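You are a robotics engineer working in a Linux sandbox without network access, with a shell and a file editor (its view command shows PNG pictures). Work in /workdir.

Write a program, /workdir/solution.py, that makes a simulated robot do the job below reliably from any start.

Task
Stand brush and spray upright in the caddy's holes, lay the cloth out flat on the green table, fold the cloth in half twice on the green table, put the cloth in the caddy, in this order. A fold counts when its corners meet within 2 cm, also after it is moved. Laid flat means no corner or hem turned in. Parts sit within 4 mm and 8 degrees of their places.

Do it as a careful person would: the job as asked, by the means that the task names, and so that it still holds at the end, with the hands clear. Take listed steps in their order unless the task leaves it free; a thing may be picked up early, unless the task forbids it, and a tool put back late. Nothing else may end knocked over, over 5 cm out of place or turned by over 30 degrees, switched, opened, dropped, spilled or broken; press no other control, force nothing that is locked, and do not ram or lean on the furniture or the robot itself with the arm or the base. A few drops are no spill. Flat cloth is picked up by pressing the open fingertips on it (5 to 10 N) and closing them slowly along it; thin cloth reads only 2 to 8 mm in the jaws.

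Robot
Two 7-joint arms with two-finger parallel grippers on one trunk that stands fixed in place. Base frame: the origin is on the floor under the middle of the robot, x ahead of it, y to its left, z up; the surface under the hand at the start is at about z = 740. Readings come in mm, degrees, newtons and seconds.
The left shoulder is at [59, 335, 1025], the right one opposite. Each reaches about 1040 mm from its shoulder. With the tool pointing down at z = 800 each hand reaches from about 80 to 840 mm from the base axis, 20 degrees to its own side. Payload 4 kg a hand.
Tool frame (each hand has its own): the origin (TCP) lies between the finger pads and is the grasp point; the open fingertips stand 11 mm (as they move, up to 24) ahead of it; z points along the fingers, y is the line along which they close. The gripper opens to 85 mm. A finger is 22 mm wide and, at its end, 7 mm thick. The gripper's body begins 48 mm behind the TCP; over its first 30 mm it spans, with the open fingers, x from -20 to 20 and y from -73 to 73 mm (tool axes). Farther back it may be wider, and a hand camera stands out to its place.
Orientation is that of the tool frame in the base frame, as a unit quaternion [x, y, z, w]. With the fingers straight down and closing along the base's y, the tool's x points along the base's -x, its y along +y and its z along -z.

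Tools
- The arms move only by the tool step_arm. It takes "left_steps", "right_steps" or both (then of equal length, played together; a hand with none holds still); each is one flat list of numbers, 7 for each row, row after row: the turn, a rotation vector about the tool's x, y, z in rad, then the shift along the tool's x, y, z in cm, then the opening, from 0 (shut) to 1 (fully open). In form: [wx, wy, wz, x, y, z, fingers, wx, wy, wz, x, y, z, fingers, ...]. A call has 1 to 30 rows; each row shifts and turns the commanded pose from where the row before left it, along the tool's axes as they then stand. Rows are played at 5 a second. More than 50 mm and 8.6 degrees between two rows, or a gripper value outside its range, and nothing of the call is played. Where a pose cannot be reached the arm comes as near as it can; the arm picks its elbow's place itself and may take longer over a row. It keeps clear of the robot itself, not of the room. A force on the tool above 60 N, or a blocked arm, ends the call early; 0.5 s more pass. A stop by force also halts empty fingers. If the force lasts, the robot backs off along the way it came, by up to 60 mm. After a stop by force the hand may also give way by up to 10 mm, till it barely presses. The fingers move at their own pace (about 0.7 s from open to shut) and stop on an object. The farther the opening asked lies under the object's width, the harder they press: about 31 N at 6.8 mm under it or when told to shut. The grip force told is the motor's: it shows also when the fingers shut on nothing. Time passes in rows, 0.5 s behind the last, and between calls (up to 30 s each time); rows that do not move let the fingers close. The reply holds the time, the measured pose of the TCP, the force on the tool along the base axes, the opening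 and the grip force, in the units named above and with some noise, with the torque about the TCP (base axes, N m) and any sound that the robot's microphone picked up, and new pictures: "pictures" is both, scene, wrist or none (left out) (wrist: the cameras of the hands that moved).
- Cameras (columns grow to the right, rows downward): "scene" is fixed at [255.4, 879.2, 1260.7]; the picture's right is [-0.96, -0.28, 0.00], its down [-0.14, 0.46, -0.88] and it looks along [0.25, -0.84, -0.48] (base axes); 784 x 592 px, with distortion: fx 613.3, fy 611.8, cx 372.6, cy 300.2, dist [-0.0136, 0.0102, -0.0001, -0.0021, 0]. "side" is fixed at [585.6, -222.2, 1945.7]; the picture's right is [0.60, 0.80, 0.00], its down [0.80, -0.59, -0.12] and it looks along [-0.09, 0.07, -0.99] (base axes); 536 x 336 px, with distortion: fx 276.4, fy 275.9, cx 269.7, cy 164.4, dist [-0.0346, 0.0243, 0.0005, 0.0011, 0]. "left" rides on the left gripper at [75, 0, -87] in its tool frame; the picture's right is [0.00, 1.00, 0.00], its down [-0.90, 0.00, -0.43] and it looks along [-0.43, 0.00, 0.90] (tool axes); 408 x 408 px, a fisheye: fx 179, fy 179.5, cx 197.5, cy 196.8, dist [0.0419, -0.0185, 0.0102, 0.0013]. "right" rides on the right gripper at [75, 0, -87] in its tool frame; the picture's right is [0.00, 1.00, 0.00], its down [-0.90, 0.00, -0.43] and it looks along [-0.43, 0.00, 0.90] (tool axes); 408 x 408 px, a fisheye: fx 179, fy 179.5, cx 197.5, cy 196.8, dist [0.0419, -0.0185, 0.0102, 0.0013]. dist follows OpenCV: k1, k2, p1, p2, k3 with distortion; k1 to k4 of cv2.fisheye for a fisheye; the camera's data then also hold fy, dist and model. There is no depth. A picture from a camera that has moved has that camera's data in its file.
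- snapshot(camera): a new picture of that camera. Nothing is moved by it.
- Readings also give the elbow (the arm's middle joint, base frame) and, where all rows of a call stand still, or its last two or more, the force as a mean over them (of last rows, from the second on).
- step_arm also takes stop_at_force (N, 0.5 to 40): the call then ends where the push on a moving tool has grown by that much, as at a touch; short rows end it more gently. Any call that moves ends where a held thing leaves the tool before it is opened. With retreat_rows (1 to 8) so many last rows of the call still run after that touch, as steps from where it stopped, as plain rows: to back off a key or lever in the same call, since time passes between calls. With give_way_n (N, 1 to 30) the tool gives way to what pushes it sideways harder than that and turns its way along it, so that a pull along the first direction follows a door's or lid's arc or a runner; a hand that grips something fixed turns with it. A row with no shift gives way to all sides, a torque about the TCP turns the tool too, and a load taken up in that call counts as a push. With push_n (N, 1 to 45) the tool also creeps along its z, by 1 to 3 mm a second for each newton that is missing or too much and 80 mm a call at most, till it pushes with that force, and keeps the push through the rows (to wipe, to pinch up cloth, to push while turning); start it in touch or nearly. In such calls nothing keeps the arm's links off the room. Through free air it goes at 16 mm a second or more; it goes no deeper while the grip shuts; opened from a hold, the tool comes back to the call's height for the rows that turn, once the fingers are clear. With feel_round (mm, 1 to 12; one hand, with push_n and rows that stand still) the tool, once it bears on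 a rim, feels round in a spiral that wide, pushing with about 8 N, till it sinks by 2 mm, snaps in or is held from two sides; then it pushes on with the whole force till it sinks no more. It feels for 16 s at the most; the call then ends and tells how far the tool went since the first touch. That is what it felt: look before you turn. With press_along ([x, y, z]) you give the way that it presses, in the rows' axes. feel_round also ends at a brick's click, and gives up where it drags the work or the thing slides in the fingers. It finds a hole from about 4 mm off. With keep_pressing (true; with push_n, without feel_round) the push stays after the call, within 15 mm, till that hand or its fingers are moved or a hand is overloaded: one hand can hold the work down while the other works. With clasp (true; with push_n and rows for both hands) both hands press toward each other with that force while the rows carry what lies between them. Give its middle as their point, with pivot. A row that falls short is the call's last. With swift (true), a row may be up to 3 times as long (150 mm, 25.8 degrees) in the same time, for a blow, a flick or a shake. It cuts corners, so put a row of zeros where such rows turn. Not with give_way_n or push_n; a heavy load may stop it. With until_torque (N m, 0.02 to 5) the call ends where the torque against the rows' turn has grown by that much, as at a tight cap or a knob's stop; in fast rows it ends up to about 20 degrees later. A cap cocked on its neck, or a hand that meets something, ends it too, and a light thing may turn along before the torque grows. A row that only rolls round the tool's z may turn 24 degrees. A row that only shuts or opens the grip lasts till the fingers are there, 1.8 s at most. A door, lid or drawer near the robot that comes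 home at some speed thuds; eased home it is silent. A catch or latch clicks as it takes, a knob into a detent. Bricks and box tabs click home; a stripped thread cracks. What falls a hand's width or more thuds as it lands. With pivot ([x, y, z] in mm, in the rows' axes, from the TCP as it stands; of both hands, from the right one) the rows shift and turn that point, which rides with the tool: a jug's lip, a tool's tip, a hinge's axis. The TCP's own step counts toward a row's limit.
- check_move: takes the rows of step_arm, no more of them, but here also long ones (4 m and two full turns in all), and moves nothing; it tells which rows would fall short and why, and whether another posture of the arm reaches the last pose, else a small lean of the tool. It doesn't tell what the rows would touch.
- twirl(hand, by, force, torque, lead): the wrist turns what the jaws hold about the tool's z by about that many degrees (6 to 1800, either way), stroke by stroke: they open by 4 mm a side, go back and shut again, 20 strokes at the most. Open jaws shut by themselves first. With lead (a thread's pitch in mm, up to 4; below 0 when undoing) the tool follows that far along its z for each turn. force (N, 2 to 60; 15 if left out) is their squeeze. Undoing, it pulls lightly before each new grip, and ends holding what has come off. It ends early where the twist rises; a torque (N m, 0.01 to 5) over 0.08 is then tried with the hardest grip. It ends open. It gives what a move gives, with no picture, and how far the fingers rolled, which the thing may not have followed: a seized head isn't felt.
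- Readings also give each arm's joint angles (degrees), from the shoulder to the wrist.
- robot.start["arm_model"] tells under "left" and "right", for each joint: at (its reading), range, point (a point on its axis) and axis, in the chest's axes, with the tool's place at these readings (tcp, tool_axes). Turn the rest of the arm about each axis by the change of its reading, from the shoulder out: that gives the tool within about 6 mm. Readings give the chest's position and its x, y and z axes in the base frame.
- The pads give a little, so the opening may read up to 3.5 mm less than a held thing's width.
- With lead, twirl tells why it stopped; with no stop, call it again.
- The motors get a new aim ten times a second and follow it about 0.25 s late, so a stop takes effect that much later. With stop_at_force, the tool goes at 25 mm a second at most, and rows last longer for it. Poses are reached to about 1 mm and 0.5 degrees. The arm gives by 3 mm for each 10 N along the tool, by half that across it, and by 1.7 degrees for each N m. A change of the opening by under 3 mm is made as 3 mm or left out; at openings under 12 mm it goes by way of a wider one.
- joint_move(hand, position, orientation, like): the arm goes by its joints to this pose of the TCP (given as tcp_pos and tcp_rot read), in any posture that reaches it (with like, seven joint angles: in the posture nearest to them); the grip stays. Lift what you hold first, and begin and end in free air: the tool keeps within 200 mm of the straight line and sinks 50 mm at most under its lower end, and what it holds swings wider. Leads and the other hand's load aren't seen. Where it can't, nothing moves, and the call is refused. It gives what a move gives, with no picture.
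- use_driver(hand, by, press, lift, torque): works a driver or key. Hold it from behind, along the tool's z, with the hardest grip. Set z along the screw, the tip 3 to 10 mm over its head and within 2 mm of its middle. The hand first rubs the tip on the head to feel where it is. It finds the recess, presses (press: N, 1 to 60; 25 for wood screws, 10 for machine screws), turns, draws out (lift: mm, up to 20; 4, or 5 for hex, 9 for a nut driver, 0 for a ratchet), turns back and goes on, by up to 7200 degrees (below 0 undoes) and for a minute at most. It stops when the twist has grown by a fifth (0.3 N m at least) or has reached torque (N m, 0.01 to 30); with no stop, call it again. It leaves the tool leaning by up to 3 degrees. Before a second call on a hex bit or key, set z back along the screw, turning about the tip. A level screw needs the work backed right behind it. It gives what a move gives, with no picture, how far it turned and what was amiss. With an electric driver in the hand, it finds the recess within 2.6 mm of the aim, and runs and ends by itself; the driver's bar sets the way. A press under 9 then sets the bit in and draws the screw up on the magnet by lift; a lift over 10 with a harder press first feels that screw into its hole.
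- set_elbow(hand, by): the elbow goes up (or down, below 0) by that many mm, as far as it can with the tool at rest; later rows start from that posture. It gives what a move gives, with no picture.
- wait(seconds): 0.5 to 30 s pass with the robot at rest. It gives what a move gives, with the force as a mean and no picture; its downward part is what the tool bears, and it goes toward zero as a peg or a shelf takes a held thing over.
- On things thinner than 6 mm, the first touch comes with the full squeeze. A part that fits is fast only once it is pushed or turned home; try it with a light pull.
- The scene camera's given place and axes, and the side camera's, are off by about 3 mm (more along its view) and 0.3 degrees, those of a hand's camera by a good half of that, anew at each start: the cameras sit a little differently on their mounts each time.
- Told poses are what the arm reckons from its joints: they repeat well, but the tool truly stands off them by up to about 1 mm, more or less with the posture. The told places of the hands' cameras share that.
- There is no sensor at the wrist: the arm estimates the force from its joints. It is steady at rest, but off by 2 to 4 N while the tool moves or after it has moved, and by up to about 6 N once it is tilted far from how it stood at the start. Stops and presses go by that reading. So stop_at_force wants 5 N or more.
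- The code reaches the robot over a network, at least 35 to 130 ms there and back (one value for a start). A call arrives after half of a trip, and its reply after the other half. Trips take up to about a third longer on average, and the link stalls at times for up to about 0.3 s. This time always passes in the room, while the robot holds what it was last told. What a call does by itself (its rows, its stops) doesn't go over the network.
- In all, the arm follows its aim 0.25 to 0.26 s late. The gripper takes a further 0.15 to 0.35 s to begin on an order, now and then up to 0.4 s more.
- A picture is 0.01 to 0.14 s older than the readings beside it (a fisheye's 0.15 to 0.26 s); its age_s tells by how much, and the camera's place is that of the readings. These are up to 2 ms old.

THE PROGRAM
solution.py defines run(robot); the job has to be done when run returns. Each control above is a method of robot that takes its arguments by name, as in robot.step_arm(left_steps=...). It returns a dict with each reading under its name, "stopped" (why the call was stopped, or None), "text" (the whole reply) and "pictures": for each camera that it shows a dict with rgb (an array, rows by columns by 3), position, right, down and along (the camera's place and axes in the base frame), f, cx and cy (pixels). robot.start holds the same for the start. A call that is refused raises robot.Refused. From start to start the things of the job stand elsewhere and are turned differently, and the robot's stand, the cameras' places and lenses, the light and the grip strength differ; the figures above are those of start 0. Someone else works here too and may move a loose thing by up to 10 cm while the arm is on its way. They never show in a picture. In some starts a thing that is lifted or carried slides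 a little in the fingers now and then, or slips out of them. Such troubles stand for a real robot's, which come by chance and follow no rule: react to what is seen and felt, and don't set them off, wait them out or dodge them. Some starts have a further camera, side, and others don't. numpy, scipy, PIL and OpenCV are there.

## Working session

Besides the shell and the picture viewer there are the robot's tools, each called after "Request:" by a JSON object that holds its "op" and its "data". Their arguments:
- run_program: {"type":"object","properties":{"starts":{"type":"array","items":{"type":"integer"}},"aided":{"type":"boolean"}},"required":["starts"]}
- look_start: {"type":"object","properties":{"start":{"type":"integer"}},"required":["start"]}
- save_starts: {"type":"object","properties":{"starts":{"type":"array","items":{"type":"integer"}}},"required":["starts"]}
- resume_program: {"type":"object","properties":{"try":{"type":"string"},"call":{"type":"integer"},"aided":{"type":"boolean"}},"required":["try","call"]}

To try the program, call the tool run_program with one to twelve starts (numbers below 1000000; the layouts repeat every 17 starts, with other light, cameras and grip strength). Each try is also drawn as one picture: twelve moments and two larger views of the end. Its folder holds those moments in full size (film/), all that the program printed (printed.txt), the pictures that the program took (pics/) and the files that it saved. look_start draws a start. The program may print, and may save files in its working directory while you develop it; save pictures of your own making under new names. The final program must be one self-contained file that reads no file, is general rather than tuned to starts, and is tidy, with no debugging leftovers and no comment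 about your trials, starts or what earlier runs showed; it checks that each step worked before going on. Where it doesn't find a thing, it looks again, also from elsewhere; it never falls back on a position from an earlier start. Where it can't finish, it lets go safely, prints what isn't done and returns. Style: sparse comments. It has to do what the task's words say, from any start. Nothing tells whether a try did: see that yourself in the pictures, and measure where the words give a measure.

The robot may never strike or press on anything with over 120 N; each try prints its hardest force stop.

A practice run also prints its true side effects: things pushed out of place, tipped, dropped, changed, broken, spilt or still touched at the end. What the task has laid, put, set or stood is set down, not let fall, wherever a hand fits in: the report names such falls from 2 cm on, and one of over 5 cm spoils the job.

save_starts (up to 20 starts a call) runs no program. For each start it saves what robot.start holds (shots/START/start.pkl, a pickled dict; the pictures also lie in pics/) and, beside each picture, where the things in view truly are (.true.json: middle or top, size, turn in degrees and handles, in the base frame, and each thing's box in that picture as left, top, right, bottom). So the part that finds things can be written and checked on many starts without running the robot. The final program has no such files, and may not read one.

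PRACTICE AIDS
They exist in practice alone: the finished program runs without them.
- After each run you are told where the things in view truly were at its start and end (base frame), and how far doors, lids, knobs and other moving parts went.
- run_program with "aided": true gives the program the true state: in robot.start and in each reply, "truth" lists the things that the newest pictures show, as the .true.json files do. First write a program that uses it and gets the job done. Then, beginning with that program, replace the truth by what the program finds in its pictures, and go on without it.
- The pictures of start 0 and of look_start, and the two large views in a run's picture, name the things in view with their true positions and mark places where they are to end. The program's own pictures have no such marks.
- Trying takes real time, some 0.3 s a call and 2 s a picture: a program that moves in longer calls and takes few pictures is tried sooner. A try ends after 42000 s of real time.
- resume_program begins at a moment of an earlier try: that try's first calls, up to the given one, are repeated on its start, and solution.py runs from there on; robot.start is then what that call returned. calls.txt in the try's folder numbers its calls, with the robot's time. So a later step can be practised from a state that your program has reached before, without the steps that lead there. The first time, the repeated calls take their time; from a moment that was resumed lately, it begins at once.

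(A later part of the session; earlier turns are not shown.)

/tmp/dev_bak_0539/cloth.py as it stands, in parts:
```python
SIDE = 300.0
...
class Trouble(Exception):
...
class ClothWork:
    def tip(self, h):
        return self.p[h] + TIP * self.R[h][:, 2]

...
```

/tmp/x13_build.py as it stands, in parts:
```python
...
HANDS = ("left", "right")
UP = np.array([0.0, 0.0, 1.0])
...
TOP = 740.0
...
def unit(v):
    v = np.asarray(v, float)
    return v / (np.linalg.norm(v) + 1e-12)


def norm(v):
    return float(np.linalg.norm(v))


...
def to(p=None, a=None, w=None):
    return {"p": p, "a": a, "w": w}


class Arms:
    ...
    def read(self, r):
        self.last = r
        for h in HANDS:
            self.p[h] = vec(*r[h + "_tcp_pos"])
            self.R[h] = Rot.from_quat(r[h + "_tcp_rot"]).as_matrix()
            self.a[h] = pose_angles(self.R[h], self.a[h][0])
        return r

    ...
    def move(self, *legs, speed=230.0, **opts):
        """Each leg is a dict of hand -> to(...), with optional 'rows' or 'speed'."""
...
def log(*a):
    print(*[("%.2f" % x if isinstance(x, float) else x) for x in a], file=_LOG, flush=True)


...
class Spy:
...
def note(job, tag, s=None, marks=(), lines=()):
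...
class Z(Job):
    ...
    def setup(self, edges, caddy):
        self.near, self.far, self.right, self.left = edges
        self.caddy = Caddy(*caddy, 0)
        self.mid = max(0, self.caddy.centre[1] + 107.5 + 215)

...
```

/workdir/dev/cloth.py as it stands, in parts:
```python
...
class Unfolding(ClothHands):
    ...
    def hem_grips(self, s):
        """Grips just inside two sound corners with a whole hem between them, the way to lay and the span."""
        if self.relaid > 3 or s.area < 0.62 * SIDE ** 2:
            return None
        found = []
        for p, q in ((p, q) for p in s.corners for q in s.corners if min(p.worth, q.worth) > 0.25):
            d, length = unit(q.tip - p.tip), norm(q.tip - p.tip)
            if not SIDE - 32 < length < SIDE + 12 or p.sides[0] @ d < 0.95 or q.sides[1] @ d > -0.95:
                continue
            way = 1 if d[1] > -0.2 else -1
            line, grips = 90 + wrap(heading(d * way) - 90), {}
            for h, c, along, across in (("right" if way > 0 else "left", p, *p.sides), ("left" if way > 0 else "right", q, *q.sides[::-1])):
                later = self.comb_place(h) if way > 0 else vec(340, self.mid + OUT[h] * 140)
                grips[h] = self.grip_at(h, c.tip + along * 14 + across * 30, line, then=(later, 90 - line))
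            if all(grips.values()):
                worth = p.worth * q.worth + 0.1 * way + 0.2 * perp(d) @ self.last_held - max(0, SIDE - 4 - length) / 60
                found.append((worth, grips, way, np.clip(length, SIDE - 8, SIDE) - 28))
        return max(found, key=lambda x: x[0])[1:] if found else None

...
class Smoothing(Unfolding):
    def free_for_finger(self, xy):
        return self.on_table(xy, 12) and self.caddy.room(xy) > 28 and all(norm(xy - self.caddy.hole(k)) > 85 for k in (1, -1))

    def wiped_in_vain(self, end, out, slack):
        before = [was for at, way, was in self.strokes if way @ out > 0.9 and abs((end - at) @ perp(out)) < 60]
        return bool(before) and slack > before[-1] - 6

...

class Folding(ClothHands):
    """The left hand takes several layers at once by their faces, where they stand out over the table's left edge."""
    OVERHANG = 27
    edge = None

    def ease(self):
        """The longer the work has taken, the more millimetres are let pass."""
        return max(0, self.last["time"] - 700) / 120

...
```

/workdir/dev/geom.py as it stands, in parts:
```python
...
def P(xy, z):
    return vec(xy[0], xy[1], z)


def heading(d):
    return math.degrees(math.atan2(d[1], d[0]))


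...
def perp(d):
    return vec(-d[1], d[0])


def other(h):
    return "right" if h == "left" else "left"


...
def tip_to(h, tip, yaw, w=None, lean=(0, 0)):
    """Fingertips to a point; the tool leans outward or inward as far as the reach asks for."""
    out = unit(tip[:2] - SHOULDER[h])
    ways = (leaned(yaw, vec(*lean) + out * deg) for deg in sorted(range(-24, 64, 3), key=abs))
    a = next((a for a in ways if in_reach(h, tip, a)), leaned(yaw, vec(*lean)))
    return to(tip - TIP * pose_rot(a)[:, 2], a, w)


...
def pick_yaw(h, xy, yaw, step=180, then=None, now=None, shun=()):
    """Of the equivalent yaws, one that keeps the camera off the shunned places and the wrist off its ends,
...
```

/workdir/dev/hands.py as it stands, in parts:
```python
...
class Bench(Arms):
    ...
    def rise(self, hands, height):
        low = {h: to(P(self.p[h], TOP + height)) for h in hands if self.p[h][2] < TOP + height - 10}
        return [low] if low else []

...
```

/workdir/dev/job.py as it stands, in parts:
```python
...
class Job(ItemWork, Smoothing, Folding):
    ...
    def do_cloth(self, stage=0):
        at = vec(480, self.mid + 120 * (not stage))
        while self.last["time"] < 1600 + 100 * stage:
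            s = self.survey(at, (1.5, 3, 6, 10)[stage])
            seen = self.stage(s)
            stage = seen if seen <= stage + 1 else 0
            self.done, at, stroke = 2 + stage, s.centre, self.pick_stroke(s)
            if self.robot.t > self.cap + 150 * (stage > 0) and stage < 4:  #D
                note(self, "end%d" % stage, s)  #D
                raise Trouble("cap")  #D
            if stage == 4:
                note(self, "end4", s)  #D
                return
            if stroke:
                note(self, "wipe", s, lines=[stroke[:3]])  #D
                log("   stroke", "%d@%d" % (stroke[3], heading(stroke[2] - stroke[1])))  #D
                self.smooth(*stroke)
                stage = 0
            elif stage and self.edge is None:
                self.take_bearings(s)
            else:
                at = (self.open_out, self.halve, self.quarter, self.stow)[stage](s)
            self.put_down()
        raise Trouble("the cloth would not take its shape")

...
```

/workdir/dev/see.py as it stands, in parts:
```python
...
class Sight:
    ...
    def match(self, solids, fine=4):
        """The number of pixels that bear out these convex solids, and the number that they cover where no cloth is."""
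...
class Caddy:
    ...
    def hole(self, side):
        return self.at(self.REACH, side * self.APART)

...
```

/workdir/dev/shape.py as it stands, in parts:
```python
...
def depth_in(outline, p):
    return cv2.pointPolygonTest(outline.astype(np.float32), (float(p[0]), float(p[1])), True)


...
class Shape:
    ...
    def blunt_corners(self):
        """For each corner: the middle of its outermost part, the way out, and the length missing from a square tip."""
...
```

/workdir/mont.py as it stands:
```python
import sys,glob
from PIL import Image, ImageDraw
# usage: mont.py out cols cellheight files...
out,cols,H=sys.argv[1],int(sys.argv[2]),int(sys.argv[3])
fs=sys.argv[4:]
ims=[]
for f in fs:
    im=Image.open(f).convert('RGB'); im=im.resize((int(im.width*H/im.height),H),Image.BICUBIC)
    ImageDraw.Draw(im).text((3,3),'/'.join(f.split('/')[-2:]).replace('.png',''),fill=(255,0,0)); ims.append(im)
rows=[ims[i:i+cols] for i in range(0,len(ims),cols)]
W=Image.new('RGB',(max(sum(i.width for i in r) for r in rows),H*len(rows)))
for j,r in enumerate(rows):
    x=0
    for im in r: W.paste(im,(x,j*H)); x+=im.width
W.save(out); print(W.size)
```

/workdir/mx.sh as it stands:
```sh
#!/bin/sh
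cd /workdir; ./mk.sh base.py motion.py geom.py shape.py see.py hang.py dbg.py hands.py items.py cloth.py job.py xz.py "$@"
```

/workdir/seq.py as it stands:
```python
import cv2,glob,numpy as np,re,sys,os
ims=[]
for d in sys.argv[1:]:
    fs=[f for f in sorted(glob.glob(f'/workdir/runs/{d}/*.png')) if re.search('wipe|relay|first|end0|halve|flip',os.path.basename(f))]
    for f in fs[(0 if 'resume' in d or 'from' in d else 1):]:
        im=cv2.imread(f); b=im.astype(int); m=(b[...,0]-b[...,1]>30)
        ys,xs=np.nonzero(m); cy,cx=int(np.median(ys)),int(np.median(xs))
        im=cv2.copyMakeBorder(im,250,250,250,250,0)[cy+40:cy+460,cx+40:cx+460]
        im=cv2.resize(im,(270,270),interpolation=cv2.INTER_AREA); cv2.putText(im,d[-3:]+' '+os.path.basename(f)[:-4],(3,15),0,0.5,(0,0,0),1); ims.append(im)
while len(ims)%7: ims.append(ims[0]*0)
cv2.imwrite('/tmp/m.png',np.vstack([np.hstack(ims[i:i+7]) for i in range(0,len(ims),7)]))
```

View /tmp/m.png

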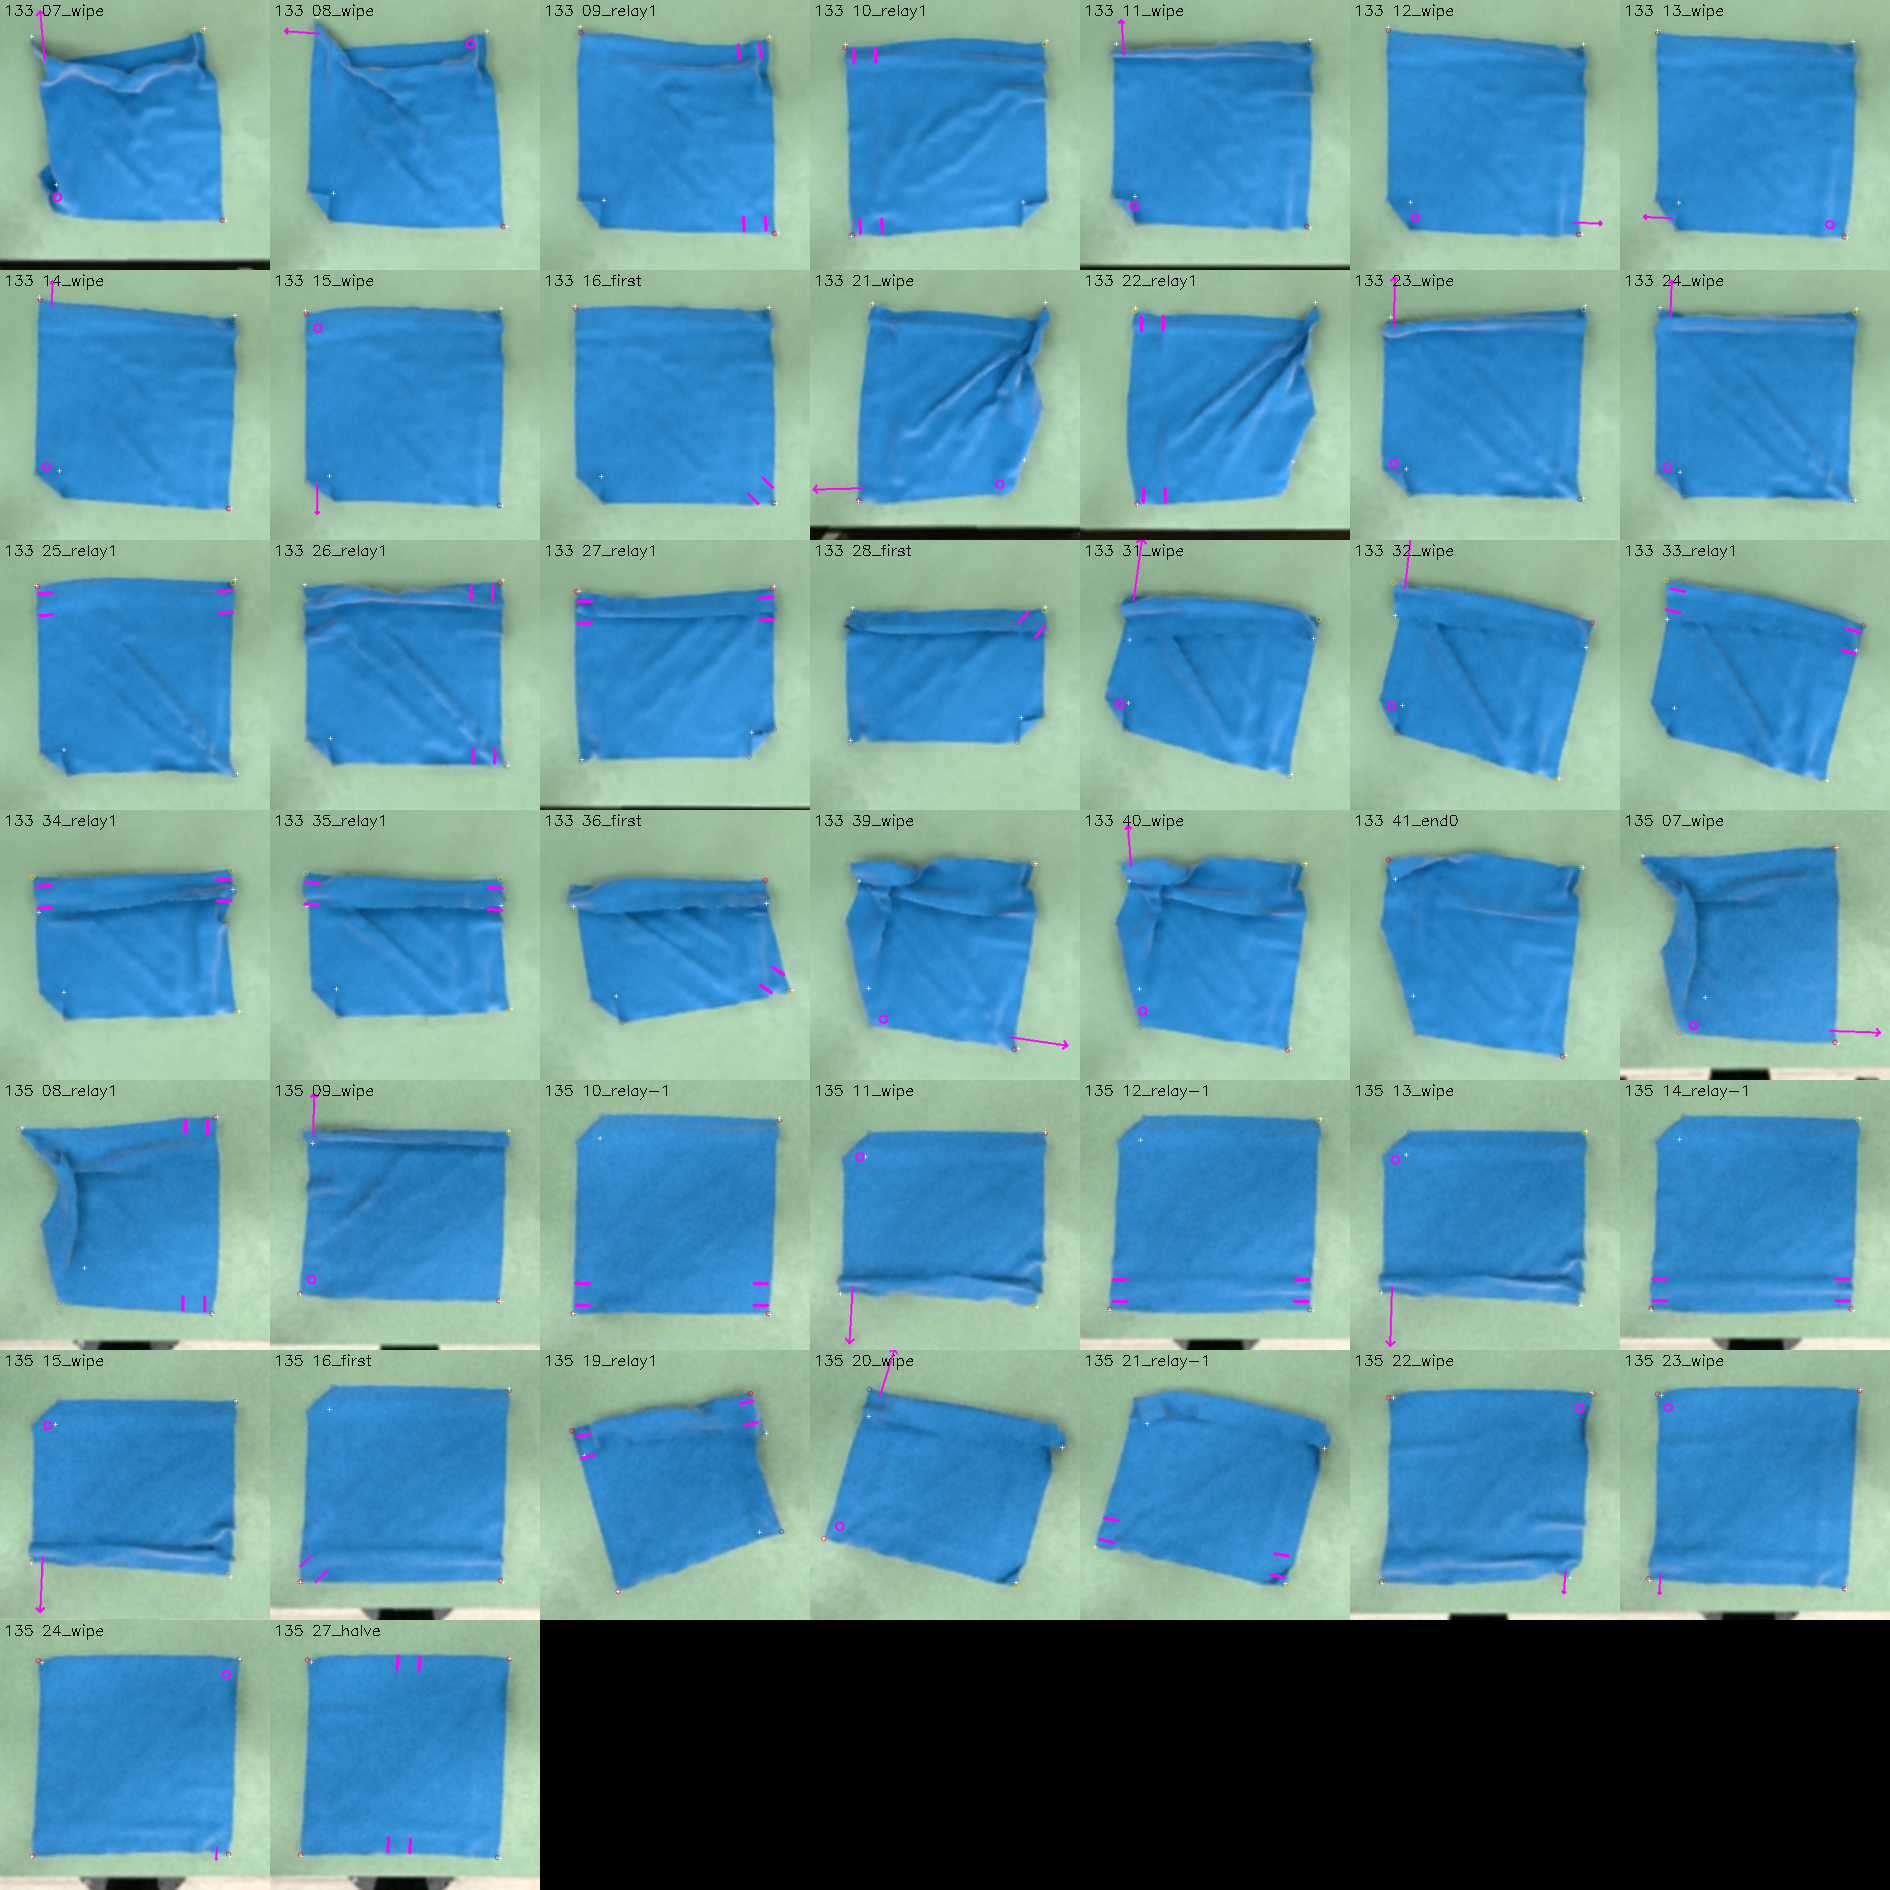

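```bash
cd /workdir; cat > /tmp/s1.py <<'E'
import re,glob,numpy as np
rows=[]
for f in sorted(glob.glob('/workdir/runs/04[0-9]_start*/log.txt')+glob.glob('/workdir/runs/05*_start*/log.txt')):
    st=[];cur=None
    for l in open(f):
        l=l.strip()
        m=re.match(r'stage\? area (\S+)',l)
        if m: cur={'a':float(m.group(1)),'sl':None,'B':None,'act':None}; st.append(cur)
        elif cur and l.startswith('slack'):
            a,b=re.findall(r'\[(.*?)\]',l); cur['sl']=eval(a); cur['B']=eval(b)
        elif cur and l.startswith('==') and not cur['act']: cur['act']=l.split()[2]; cur['n']=l.split()[1]
        elif cur and l.startswith('stroke'): cur['act']+=l.split()[1]
    for p,q in zip(st,st[1:]):
        if p['B'] and max(p['B'])>=11 and p['act']:
            print(f.split('/')[3],p['n'],'%.2f'%p['a'],p['sl'],p['B'],p['act'],'->','%.2f'%q['a'],q['B'])
E
python3 /tmp/s1.py | grep -v "051_start13[35]"
```

```text
045_start90 08 0.70 (77, 81, 113, 7, 14, 7) (2, 3, 11, 1) relay-1 -> 0.92 (1, 3, -1, 2)
045_start92 20 0.82 (67, 47, 17, 41, 8, 12) (28, 2, -3, -1) relay1 -> 0.92 (1, 2, 3, 2)
045_start99 18 0.91 (8, 9, 10, 54, 11, 6) (11, 0, 0, 0) relay1 -> 0.87 (0, 0, -1, 7)
049_start106 09 0.93 (8, 2, -6, 58, 14, 5) (3, -3, 0, 11) wipe58@-91 -> 0.93 (3, -3, 0, 14)
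049_start106 10 0.93 (7, 3, -4, 55, 10, 6) (3, -3, 0, 14) relay1 -> 0.88 (1, 7, 0, 0)
049_start111 10 0.79 (31, 51, 91, 5, 7, 46) (-2, -4, 14, 13) relay-1 -> 0.82 (1, 2, 0, 4)
049_start111 20 0.60 (119, 99, 149, 3, 3, 14) (27, 0, 24, -1) first -> 0.82 (0, -2, -4, 28)
049_start111 23 0.82 (13, 24, 14, 59, 31, 49) (0, -2, -4, 28) wipe59@-91 -> 0.83 (1, -2, -4, 28)
049_start111 24 0.83 (9, 21, 17, 57, 28, 46) (1, -2, -4, 28) relay1 -> 0.71 (28, 3, -2, -3)
049_start111 25 0.71 (104, 79, 94, 7, 4, 7) (28, 3, -2, -3) wipe104@-1 -> 0.83 (25, 1, -2, -2)
049_start111 26 0.83 (80, 38, 37, 9, 8, 3) (25, 1, -2, -2) relay1 -> 0.72 (25, 3, -2, -2)
049_start111 27 0.72 (105, 80, 92, 5, 6, 3) (25, 3, -2, -2) wipe105@0 -> 0.83 (24, 1, -2, -2)
049_start111 28 0.83 (73, 39, 46, 9, 7, 5) (24, 1, -2, -2) relay1 -> 0.69 (27, 3, 3, -2)
049_start112 14 0.74 (73, 41, 4, 48, 46, 83) (0, 10, 47, -1) wipe83@-91 -> 0.74 (-1, 13, 45, -1)
049_start112 15 0.74 (77, 38, 37, 43, 41, 70) (-1, 13, 45, -1) wipe70@-86 -> 0.75 (-1, 8, 47, -1)
049_start112 16 0.75 (71, 34, 31, 41, 44, 68) (-1, 8, 47, -1) wipe41@-75 -> 0.76 (-1, 7, 47, -1)
049_start112 17 0.76 (70, 35, 32, 41, 41, 66) (-1, 7, 47, -1) wipe32@8 -> 0.78 (-1, 13, 36, 0)
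049_start112 18 0.78 (69, 13, -1, 50, 44, 81) (-1, 13, 36, 0) wipe44@-81 -> 0.77 (0, 23, 48, 0)
049_start112 19 0.77 (75, 13, 14, 46, 39, 82) (0, 23, 48, 0) wipe39@97 -> 0.77 (0, 22, 51, 0)
049_start112 20 0.77 (73, 12, 20, 45, 45, 82) (0, 22, 51, 0) first -> 0.73 (0, 13, 3, 0)
049_start112 25 0.73 (103, 73, 71, 4, 5, 20) (0, 13, 3, 0) relay-1 -> 0.88 (-1, -1, 0, 0)
049_start115 09 0.75 (65, 64, 123, 5, 2, 33) (1, 8, 23, 37) wipe123@-15 -> 0.75 (1, 8, 18, 36)
049_start115 10 0.75 (65, 61, 122, 12, 6, 31) (1, 8, 18, 36) wipe65@-9 -> 0.75 (-1, 4, 20, 36)
049_start115 11 0.75 (66, 56, 124, 12, 11, 26) (-1, 4, 20, 36) wipe56@-14 -> 0.75 (-1, 3, 23, 37)
049_start115 12 0.75 (60, 57, 125, 11, 10, 31) (-1, 3, 23, 37) wipe31@81 -> 0.76 (0, 1, 8, 37)
049_start115 13 0.76 (60, 62, 122, 9, 7, -1) (0, 1, 8, 37) relay1 -> 0.82 (1, 2, 3, 1)
049_start116 12 0.71 (68, 73, 114, 4, 28, 12) (1, 0, 16, 2) relay-1 -> 0.81 (2, -1, 0, 2)
050_start124 09 0.71 (14, 36, 32, 133, 47, 14) (1, -4, -1, 17) wipe32@19 -> 0.72 (1, -4, -1, 13)
050_start124 10 0.72 (13, 27, 21, 134, 60, 9) (1, -4, -1, 13) wipe60@-86 -> 0.72 (1, -4, 1, 14)
050_start124 11 0.72 (17, 31, 23, 134, 57, 13) (1, -4, 1, 14) wipe31@10 -> 0.71 (1, -4, 0, 13)
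050_start124 12 0.71 (14, 26, 18, 137, 59, 15) (1, -4, 0, 13) first -> 0.76 (1, 8, 13, -1)
050_start124 15 0.76 (62, 64, 82, 2, 12, 19) (1, 8, 13, -1) relay-1 -> 0.80 (3, 0, 1, 2)
050_start128 10 0.67 (66, 52, 46, 75, 67, 51) (0, 17, 2, 0) wipe66@10 -> 0.67 (0, 18, 3, 0)
050_start128 11 0.67 (66, 51, 46, 73, 65, 50) (0, 18, 3, 0) wipe73@103 -> 0.67 (1, 17, 3, 2)
050_start128 12 0.67 (70, 54, 44, 69, 65, 53) (1, 17, 3, 2) wipe65@-78 -> 0.66 (0, 16, 4, 3)
050_start128 13 0.66 (73, 57, 46, 70, 70, 51) (0, 16, 4, 3) wipe57@12 -> 0.67 (1, 24, 3, 3)
050_start128 14 0.67 (66, 55, 44, 72, 69, 53) (1, 24, 3, 3) wipe44@12 -> 0.67 (0, 21, 1, 2)
050_start128 15 0.67 (65, 54, 45, 75, 67, 49) (0, 21, 1, 2) wipe49@-80 -> 0.67 (0, 24, 1, 2)
050_start128 16 0.67 (66, 57, 46, 73, 64, 50) (0, 24, 1, 2) first -> 0.73 (4, -6, 0, 6)
051_start129 07 0.82 (17, 36, 38, 75, 4, 16) (-2, 0, 2, 43) relay1 -> 0.85 (-1, -2, 0, -2)
051_start131 11 0.73 (65, 76, 129, 5, 4, 5) (0, -3, 0, 38) relay1 -> 0.77 (0, 5, 2, 1)
051_start131 18 0.92 (46, 13, 15, 6, 2, 7) (-2, 17, 2, 0) first -> 0.74 (0, 9, 5, 7)
051_start131 23 0.82 (56, 45, 48, 9, 11, 1) (0, 17, -1, 6) wipe48@1 -> 0.83 (-1, 17, 1, 5)
051_start131 24 0.83 (57, 43, 40, 9, 10, 0) (-1, 17, 1, 5) wipe40@0 -> 0.83 (0, 17, 1, 6)
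051_start131 25 0.83 (58, 43, 41, 10, 10, 1) (0, 17, 1, 6) wipe43@0 -> 0.83 (1, 17, 1, 6)
051_start131 26 0.83 (57, 43, 40, 9, 10, 1) (1, 17, 1, 6) first -> 0.46 None
```

```bash
cd /workdir/dev; python3 - <<'E'
s=open('cloth.py').read()
a=s.index('    def wiped_in_vain'); b=s.index('class Folding')
new='''    def vain_wipes(self, end, out, slack):
        return sum(slack > was - 6 for at, way, was in self.strokes if way @ out > 0.9 and abs((end - at) @ perp(out)) < 60)

    def pick_stroke(self, s):
        """Where to hold, and from where to where to wipe, to take the most slack out of a spread cloth."""
        if s.area < 0.62 * SIDE ** 2 or len(self.strokes) > (9 if s.area > 0.8 * SIDE ** 2 else 2):
            return None
        corners, hem = s.blunt_corners(), self.hem_grips(s)
        ears = [end for end, _, missing in corners if missing > 12]
        chords = [(end, out, start, SIDE - norm(end - start)) for end, out, start in s.chords()]
        turned_in = ears or any(slack > 75 or (slack > 25 and self.vain_wipes(end, out, slack)) for end, out, _, slack in chords)
        if turned_in and hem and self.relaid < 2 and s.area < 0.9 * SIDE ** 2:
            return None
        # A wipe from just inside the rim draws a pleat out; one from farther in turns back what lies folded on top.
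        lines = [(end, out, start + out * 25, slack, (8, slack + 20)[:1 + (25 < slack < 70)]) for end, out, start, slack in chords
                 if all(min(norm(end - p), norm(start - p)) > 45 for p in ears)]
        lines += [(end, out, end - out * (235 + missing), 2.2 * missing, (missing + 20,)) for end, out, missing in corners if 6 <= missing < 45]
        found = []
        for end, out, hold, slack, insets in lines:
            beyond = max((k for k in range(0, int(min(slack, 90)) + 1, 2) if self.free_for_finger(end + out * k)), default=0)
            vain = self.vain_wipes(end, out, slack) + 2 * (not 18 < slack < 40 and self.vain_wipes(end, -out, slack))
            if slack > (26 if turned_in else 13) and beyond > slack / 2 and self.free_for_finger(hold) and vain < len(insets):
                worth = slack + 12 * out @ self.last_held + norm(end - s.centre) / 5
                found.append((worth, hold, end - out * insets[vain], end + out * beyond, slack))
        return max(found, key=lambda x: x[0], default=[0])[1:]

    def smooth(self, hold, start, end, slack):
        """One hand holds the cloth down while the other's fingertips wipe outward over the hem."""
        out, holes = unit(end - start), [self.caddy.hole(side) for side in (1, -1)]
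        self.strokes += ((end, out, slack),)
        h = "left" if heading(start) > heading(hold) else "right"
        spots, apart = {h: start, other(h): hold}, out * np.clip((225 - norm(start - hold)) / 4, 0, 20)
        yaws = {k: pick_yaw(k, xy, heading(out) + 90, now=self.a[k][0], shun=holes) for k, xy in spots.items()}

        def at(height, spots=spots):
            return {k: tip_to(k, P(xy, TOP + height), yaws[k], 0, -apart if k == h else apart) for k, xy in spots.items()}
        self.move(*self.rise(HANDS, 90), at(110), at(24), {**at(6), "speed": 100})
        if all(norm(self.tip(k) - P(xy, TOP + 6)) < 10 for k, xy in spots.items()):
            self.move({other(h): to(), "rows": 3}, push_n=15, keep_pressing=True)
            self.move({h: to(), "rows": 3}, at(6, {h: end}), push_n=6, speed=80)
        self.move({h: to(self.p[h] + UP * 20)}, *self.rise(HANDS, 70), {k: to(w=40) for k in HANDS})


'''
s=s[:a]+new+s[b:]
s=s.replace("worth = p.worth * q.worth + 0.1 * way + 0.2","worth = p.worth * q.worth + (0.1 + 0.3 * self.relaid) * way + 0.2")
open('cloth.py','w').write(s)
s=open('job.py').read()
s=s.replace('''log("   stroke", "%d@%d" % (stroke[3], heading(stroke[2] - stroke[1])))''','''log("   stroke", "%d@%d/%d" % (stroke[3], heading(stroke[2] - stroke[1]), depth_in(s.c, stroke[1])))''')
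open('job.py','w').write(s)
E
grep -h ^table /workdir/runs/051_start13[135]/log.txt /workdir/runs/049_start11[12]/log.txt
cat > x15.py <<'E'


def run(robot):
    robot = Spy(robot)
    job = Z(robot)
    job.setup(*SETUP[K])
    job.relaid, job.cap = 2, robot.start["time"] + 190
    job.take_bearings = lambda s: (note(job, "end0", s), (_ for _ in ()).throw(Trouble("flat")))
    try:
        job.do_cloth()
    except Trouble as t:
        log("TROUBLE", t)
E
grep -n "^ *\(99\|150\|232\) " /workdir/runs/051_start13[135]/calls.txt; ls /workdir/runs | tail -20; ls /workdir/runs | grep -v "^0[0-9][0-9]_start[0-9]*$" | tail -3
```

```text
table (180, 880, -486, 402) caddy [ 347.  -331.5] 0.38 {1: np.float64(11.0), -1: np.float64(16.0)} true [535.0, -40.0, 740.0] [370.0, -330.0, 757.0]
table (184, 880, -534, 346) caddy [ 346.5 -384. ] 0.00 {1: np.float64(11.5), -1: np.float64(16.0)} true [535.0, -90.0, 740.0] [370.0, -380.0, 757.0]
table (236, 932, -534, 350) caddy [ 397.  -380.2] 0.38 {1: np.float64(12.5), -1: np.float64(17.0)} true [585.0, -90.0, 740.0] [420.0, -380.0, 757.0]
table (180, 884, -486, 402) caddy [ 347.  -331.5] 0.00 {1: np.float64(11.5), -1: np.float64(16.0)} true [535.0, -40.0, 740.0] [370.0, -330.0, 757.0]
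table (184, 884, -486, 402) caddy [ 348.  -332.2] 0.38 {1: np.float64(12.0), -1: np.float64(16.5)} true [535.0, -40.0, 740.0] [370.0, -330.0, 757.0]
/workdir/runs/051_start131/calls.txt:99:99 213.6 s step_arm
/workdir/runs/051_start131/calls.txt:150:150 341.7 s snapshot
/workdir/runs/051_start131/calls.txt:232:232 525.8 s snapshot
/workdir/runs/051_start133/calls.txt:99:99 181.1 s snapshot
/workdir/runs/051_start133/calls.txt:150:150 298.7 s snapshot
/workdir/runs/051_start133/calls.txt:232:232 491.5 s step_arm
/workdir/runs/051_start135/calls.txt:99:99 212.5 s snapshot
/workdir/runs/051_start135/calls.txt:150:150 338.1 s step_arm
/workdir/runs/051_start135/calls.txt:232:232 525.2 s snapshot
050_start121
050_start122
050_start123
050_start124
050_start125
050_start126
050_start127
050_start128
051_start129
051_start130
051_start131
051_start132
051_start133
051_start134
051_start135
051_start136
051_start137
051_start138
051_start139
051_start140
```

```bash
cd /workdir; cat >> dev/x15.py <<'E'


SETUP = {131: ((180, 880, -486, 402), (347, -331.5)), 133: ((184, 880, -534, 346), (346.5, -384)), 135: ((236, 932, -534, 350), (397, -380))}
E
./mx.sh x15.py
```

```text
ok
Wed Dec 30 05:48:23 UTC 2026
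```

Request:
{"op": "resume_program", "data": {"try": "051_start133", "call": 150, "aided": true}}

```text
start 133: the program ran to its end; ended at 577 s after 128 calls; force stops 0; side effects: none; picture: runs/052_start133/film.png
truly, at the start (base frame, mm): dusting brush middle [618.0, -302.0, 797.0], turned -117.0 degrees; screen spray middle [629.0, -483.0, 796.0], turned 160.0 degrees; cloth middle [357.0, 169.0, 758.0], its own corners [[446.0, 123.0, 741.0], [355.0, 143.0, 741.0], [292.0, 143.0, 749.0], [425.0, 87.0, 741.0]], 21% lying open; green table top [535.0, -90.0, 740.0], turned -90.0 degrees; caddy top [345.0, -380.0, 744.0], turned -90.0 degrees; caddy middle [370.0, -380.0, 757.0], turned -90.0 degrees
truly, at the end (base frame, mm): dusting brush middle [478.0, -340.0, 801.0], turned -117.0 degrees; screen spray middle [477.0, -420.0, 800.0], turned 161.0 degrees; cloth middle [418.0, 39.0, 749.0], its own corners [[461.0, -170.0, 741.0], [396.0, 71.0, 743.0], [472.0, 241.0, 741.0], [386.0, 34.0, 747.0]], 36% lying open; green table top [535.0, -90.0, 740.0], turned -90.0 degrees; caddy top [345.0, -380.0, 744.0], turned -90.0 degrees; caddy middle [370.0, -380.0, 757.0], turned -90.0 degrees
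truly, parts that move: door lever turns from 0 (shut) to 40 (open) degrees: -0 at the start, -0 to -0 on the way, -0 at the end
```

```bash
cd /workdir; ls runs | tail -3; python3 b3.py 052; python3 seq.py 052_start133; ls runs/052_start133
```

```text
051_start139
051_start140
052_start133
## 133 
 A0.91 st13 15,14,40|16,9,9 B20 01wipe 44@133/37
 A0.24 st32 [44, 123, 234, 295] 02first#12 w2.4:36 03hang t341 04tentA#28 05hang t318 06tentB#41 07hang t314 08tentA#53 09hang t370 10tentB#66
 A0.40 st148 [19, 52, 421, 424] 11first#70 w3.1:37 12hang t353 13tentA#86 14hang t312 15tentB#99 16hang t329 17tentA#111 18hang t331 19tentB#124
 A0.33 st114 [27, 46, 394, 403] 20end0#128 TROUBLE cap
01_wipe.png
02_first.png
03_hang.png
04_tentA.png
05_hang.png
06_tentB.png
07_hang.png
08_tentA.png
09_hang.png
10_tentB.png
11_first.png
12_hang.png
13_tentA.png
14_hang.png
15_tentB.png
16_hang.png
17_tentA.png
18_hang.png
19_tentB.png
20_end0.png
calls.txt
film
film.png
log.txt
pics
printed.txt
solution.py
```

View /tmp/m.png

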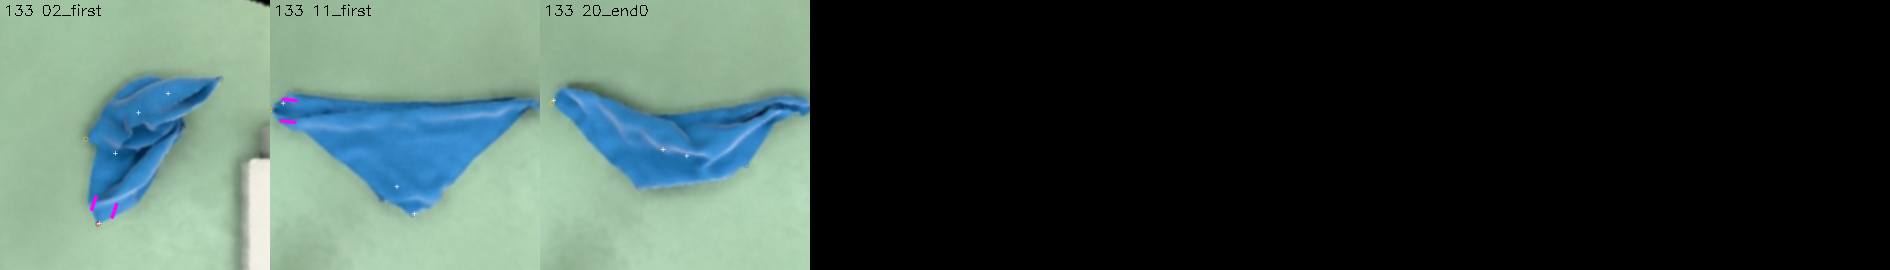

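```bash
cd /workdir; cut -c1-330 runs/052_start133/log.txt | sed -n 1,22p; tail -2 runs/052_start133/log.txt | cut -c1-200; ls runs/052_start133/film; cd runs/052_start133; python3 ../../mont.py /tmp/m.png 4 400 01_wipe.png 02_first.png 04_tentA.png 06_tentB.png 08_tentA.png 10_tentB.png 13_tentA.png 15_tentB.png
```

```text
  #1 t=300.6  | l [404.4, 119.8, 1072.7] F[1.1, 2.0, -0.2] w85.3 g0.0 j[58, 14, 36, 88, -8, 81, -22] | r [400.0, -330.0, 1040.2] F[-1.3, -3.4, 2.5] w40.1 g0.1 j[-36, 8, -41, 101, 6, 73, 114]
  #3 t=302.4  | l [343.6, 4.3, 1073.0] F[2.3, 1.7, 0.3] w85.3 g0.0 j[70, 18, 30, 82, -9, 83, -40] | r [399.8, -329.6, 1040.2] F[-1.4, -3.7, 1.0] w40.1 g0.0 j[-36, 8, -41, 101, 6, 73, 114]
   stage? area 0.913 stray 12.9 skew 6.1 whole True [274.  301.1 302.2 307.4] gaps [260. 273. 304. 307. 373. 431.] open 0.94
   slack [15, 14, 40, 16, 9, 9] [-1, 2, 0, 20]
== 01 wipe call=5 t=302.4 real=2133 true [[261, -147, 745], [568, -145, 752], [564, 159, 744], [307, 122, 746]] top 752.0 open 0.94
     area 1.007 whole True [[ 261.8 -142.7] a92 r[305, 273] b1.0 w0.97] [[558.5 157.1] a102 r[265, 189] b0.5 w0.52]
   stroke 44@133/37
  #6 t=306.3  | l [311.5, 115.0, 770.4] F[1.9, 0.8, 1.6] w0.0 g28.2 j[55, 33, 20, 131, -37, 19, -47] | r [462.4, -43.4, 770.7] F[-0.7, -2.4, 2.8] w0.0 g29.6 j[29, 45, -8, 96, 5, 40, 5]
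  #7 t=307.5 {'push_n': 15, 'keep_pressing': True} | r [462.9, -43.0, 765.2] F[-2.4, -3.0, 10.7] w0.0 g29.7 j[29, 46, -8, 96, 5, 39, 5]
  #8 t=309.9 {'push_n': 6} | l [259.4, 170.1, 765.3] F[5.3, -4.2, 9.7] w0.0 g28.1 j[51, 32, 17, 140, -37, 15, -43]
  #9 t=311.7  | l [260.1, 169.8, 808.0] F[5.4, -3.3, -1.4] w41.5 g0.1 j[61, 24, 30, 138, -27, 26, -52] | r [458.1, -40.4, 801.5] F[-3.7, 3.9, 0.4] w41.5 g0.1 j[28, 42, -9, 95, 5, 43, 6]
  #10 t=315.3  | l [342.3, 5.7, 1071.0] F[-0.3, 1.3, -1.7] w85.3 g0.1 j[71, 18, 32, 83, -9, 83, -40] | r [400.1, -331.2, 1042.1] F[-0.3, 0.0, 1.0] w40.1 g0.1 j[-37, 8, -42, 101, 6, 73, 113]
   stage? area 0.244 stray 31.7 skew 41.2 whole True [ 43.5 122.7 233.7 294.9] gaps [ 72.  73. 112. 131. 183. 234.] open 0.25
== 02 first call=12 t=315.3 real=2232 true [[350, -47, 742], [522, -108, 744], [459, -72, 747], [552, -154, 790]] top 804.0 open 0.25
     area 0.269 whole True [[480.8 -26.1] a91 r[21, 93] b2.2 w0.23] [[349.4 -44.8] a87 r[73, 37] b2.2 w0.52]
  #13 t=321.2  | l [401.0, 330.1, 1039.7] F[1.3, 0.4, 1.1] w85.3 g0.1 j[48, 7, 54, 103, -6, 73, -51] | r [376.0, -52.7, 785.2] F[-0.8, -0.1, 1.5] w40.1 g0.0 j[34, 38, -10, 111, 11, 33, -72]
  #14 t=321.9  | r [376.6, -54.5, 766.8] F[1.5, 0.3, 1.8] w40.1 g0.1 j[34, 40, -9, 112, 12, 29, -72]
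  #15 t=325.7 {'push_n': 7} | r [376.6, -54.5, 765.9] F[-1.8, -1.7, 6.1] w9.9 g0.5 j[35, 40, -9, 111, 12, 29, -73]
  #16 t=327.4  | r [376.2, -54.9, 767.3] F[-1.6, -1.8, 1.6] w2.4 g36.5 j[35, 40, -9, 111, 12, 30, -72]
   pinched 2.4:36
  #17 t=332.5  | l [572.3, 95.1, 990.5] F[1.2, 0.9, -2.0] w85.3 g0.0 j[0, 61, 7, 60, -67, 109, -50] | r [512.6, -20.9, 1281.9] F[-2.1, -1.0, 0.4] w2.4 g36.6 j[36, 23, 5, 36, -4, 99, -123]
  #18 t=333.7  | l [571.3, 95.4, 990.2] F[1.5, 2.2, -0.6] w85.3 g0.0 j[-1, 61, 6, 60, -66, 108, -50]
     area 0.367 whole True [[493.6 230.5] a104 r[25, 105] b3.8 w0.11] [[467.6 243.9] a99 r[193, 29] b4.1 w0.20]
TROUBLE cap
00_0s.png
01_28s.png
02_58s.png
03_84s.png
04_118s.png
05_152s.png
06_197s.png
07_247s.png
08_310s.png
09_391s.png
10_493s.png
11_577s.png
(2064, 800)
```

View /tmp/m.png

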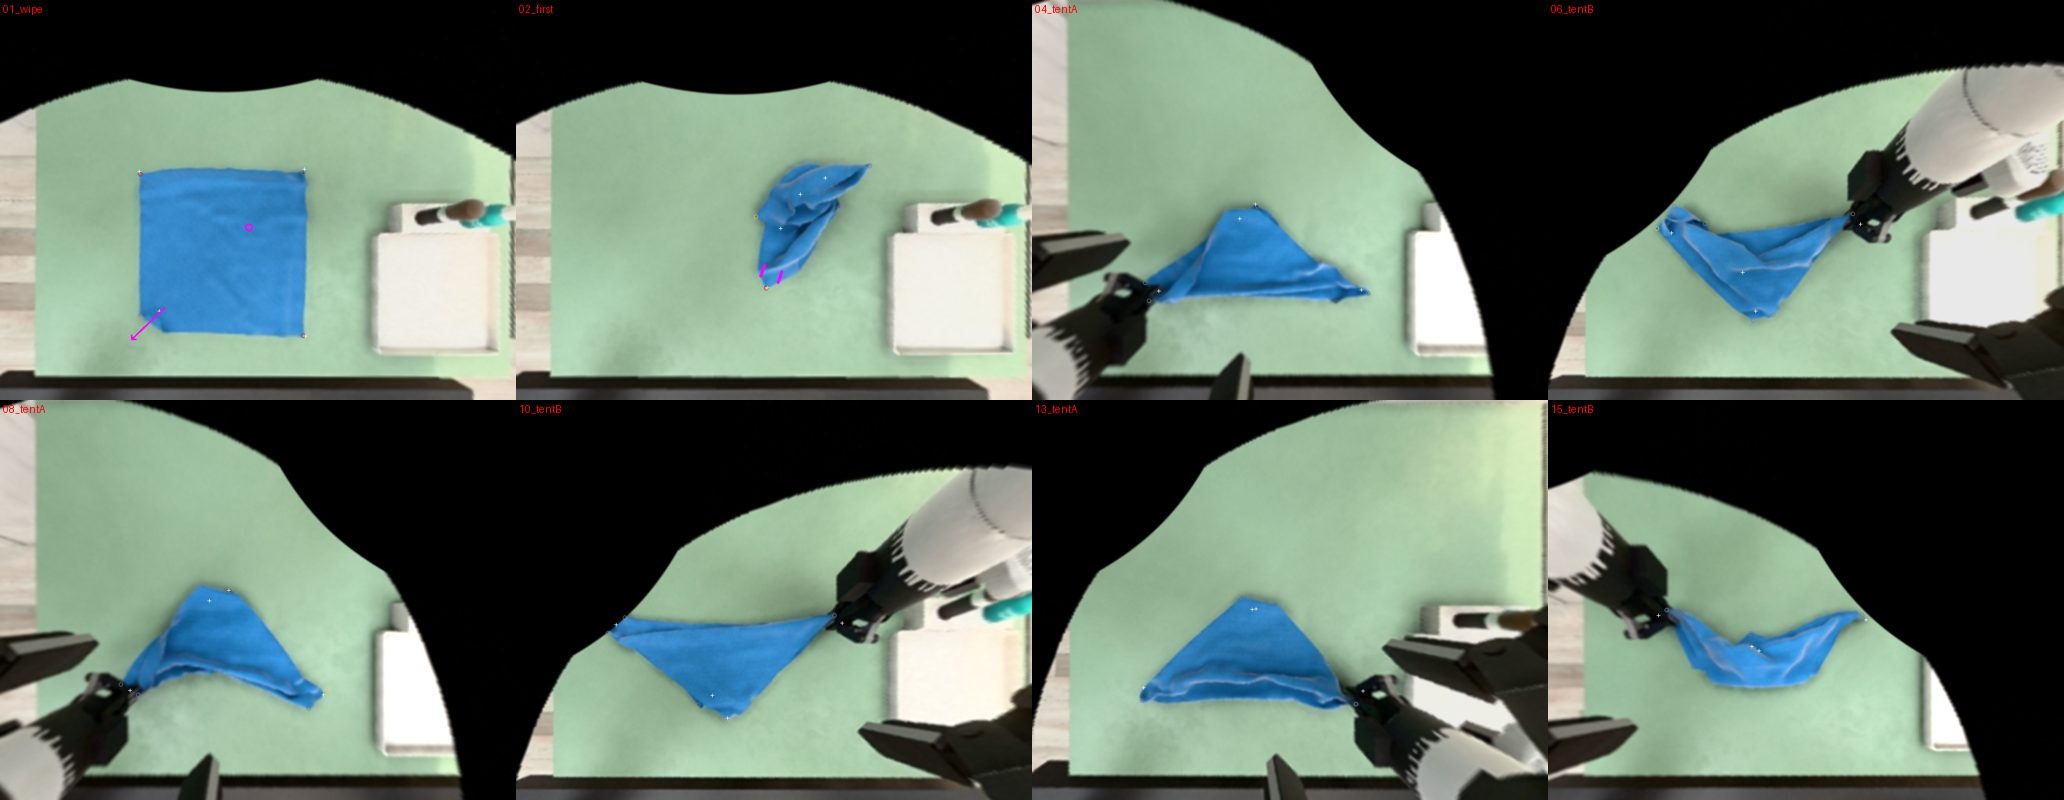

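```bash
cd /workdir/runs/052_start133; ls pics | sed -n 1,200p | tr '\n' ' ' | cut -c1-400; sed -n 148,166p calls.txt; python3 ../../mont.py /tmp/m.png 2 600 film/08_310s.png $(ls pics/*right.png | sed -n 3p)
```

```text
182_right.json 182_right.png 184_left.json 184_left.png 186_left.json 186_left.png 187_right.json 187_right.png 194_left.json 194_left.png 195_right.json 195_right.png 203_left.json 203_left.png 205_left.json 205_left.png 213_right.json 213_right.png 216_right.json 216_right.png 218_right.json 218_right.png 227_left.json 227_left.png 231_left.json 231_left.png 233_left.json 233_left.png 240_right.
148 298.4 s step_arm
149 298.5 s snapshot
150 298.7 s snapshot
151 300.6 s step_arm
152 300.6 s snapshot
153 302.4 s step_arm
154 302.5 s snapshot
155 302.8 s snapshot
156 306.3 s step_arm
157 307.5 s step_arm
158 309.9 s step_arm
159 311.7 s step_arm
160 315.3 s step_arm
161 315.4 s snapshot
162 316.3 s snapshot
163 321.2 s step_arm
164 321.9 s step_arm
165 325.7 s step_arm
166 327.4 s step_arm
(1560, 600)
```

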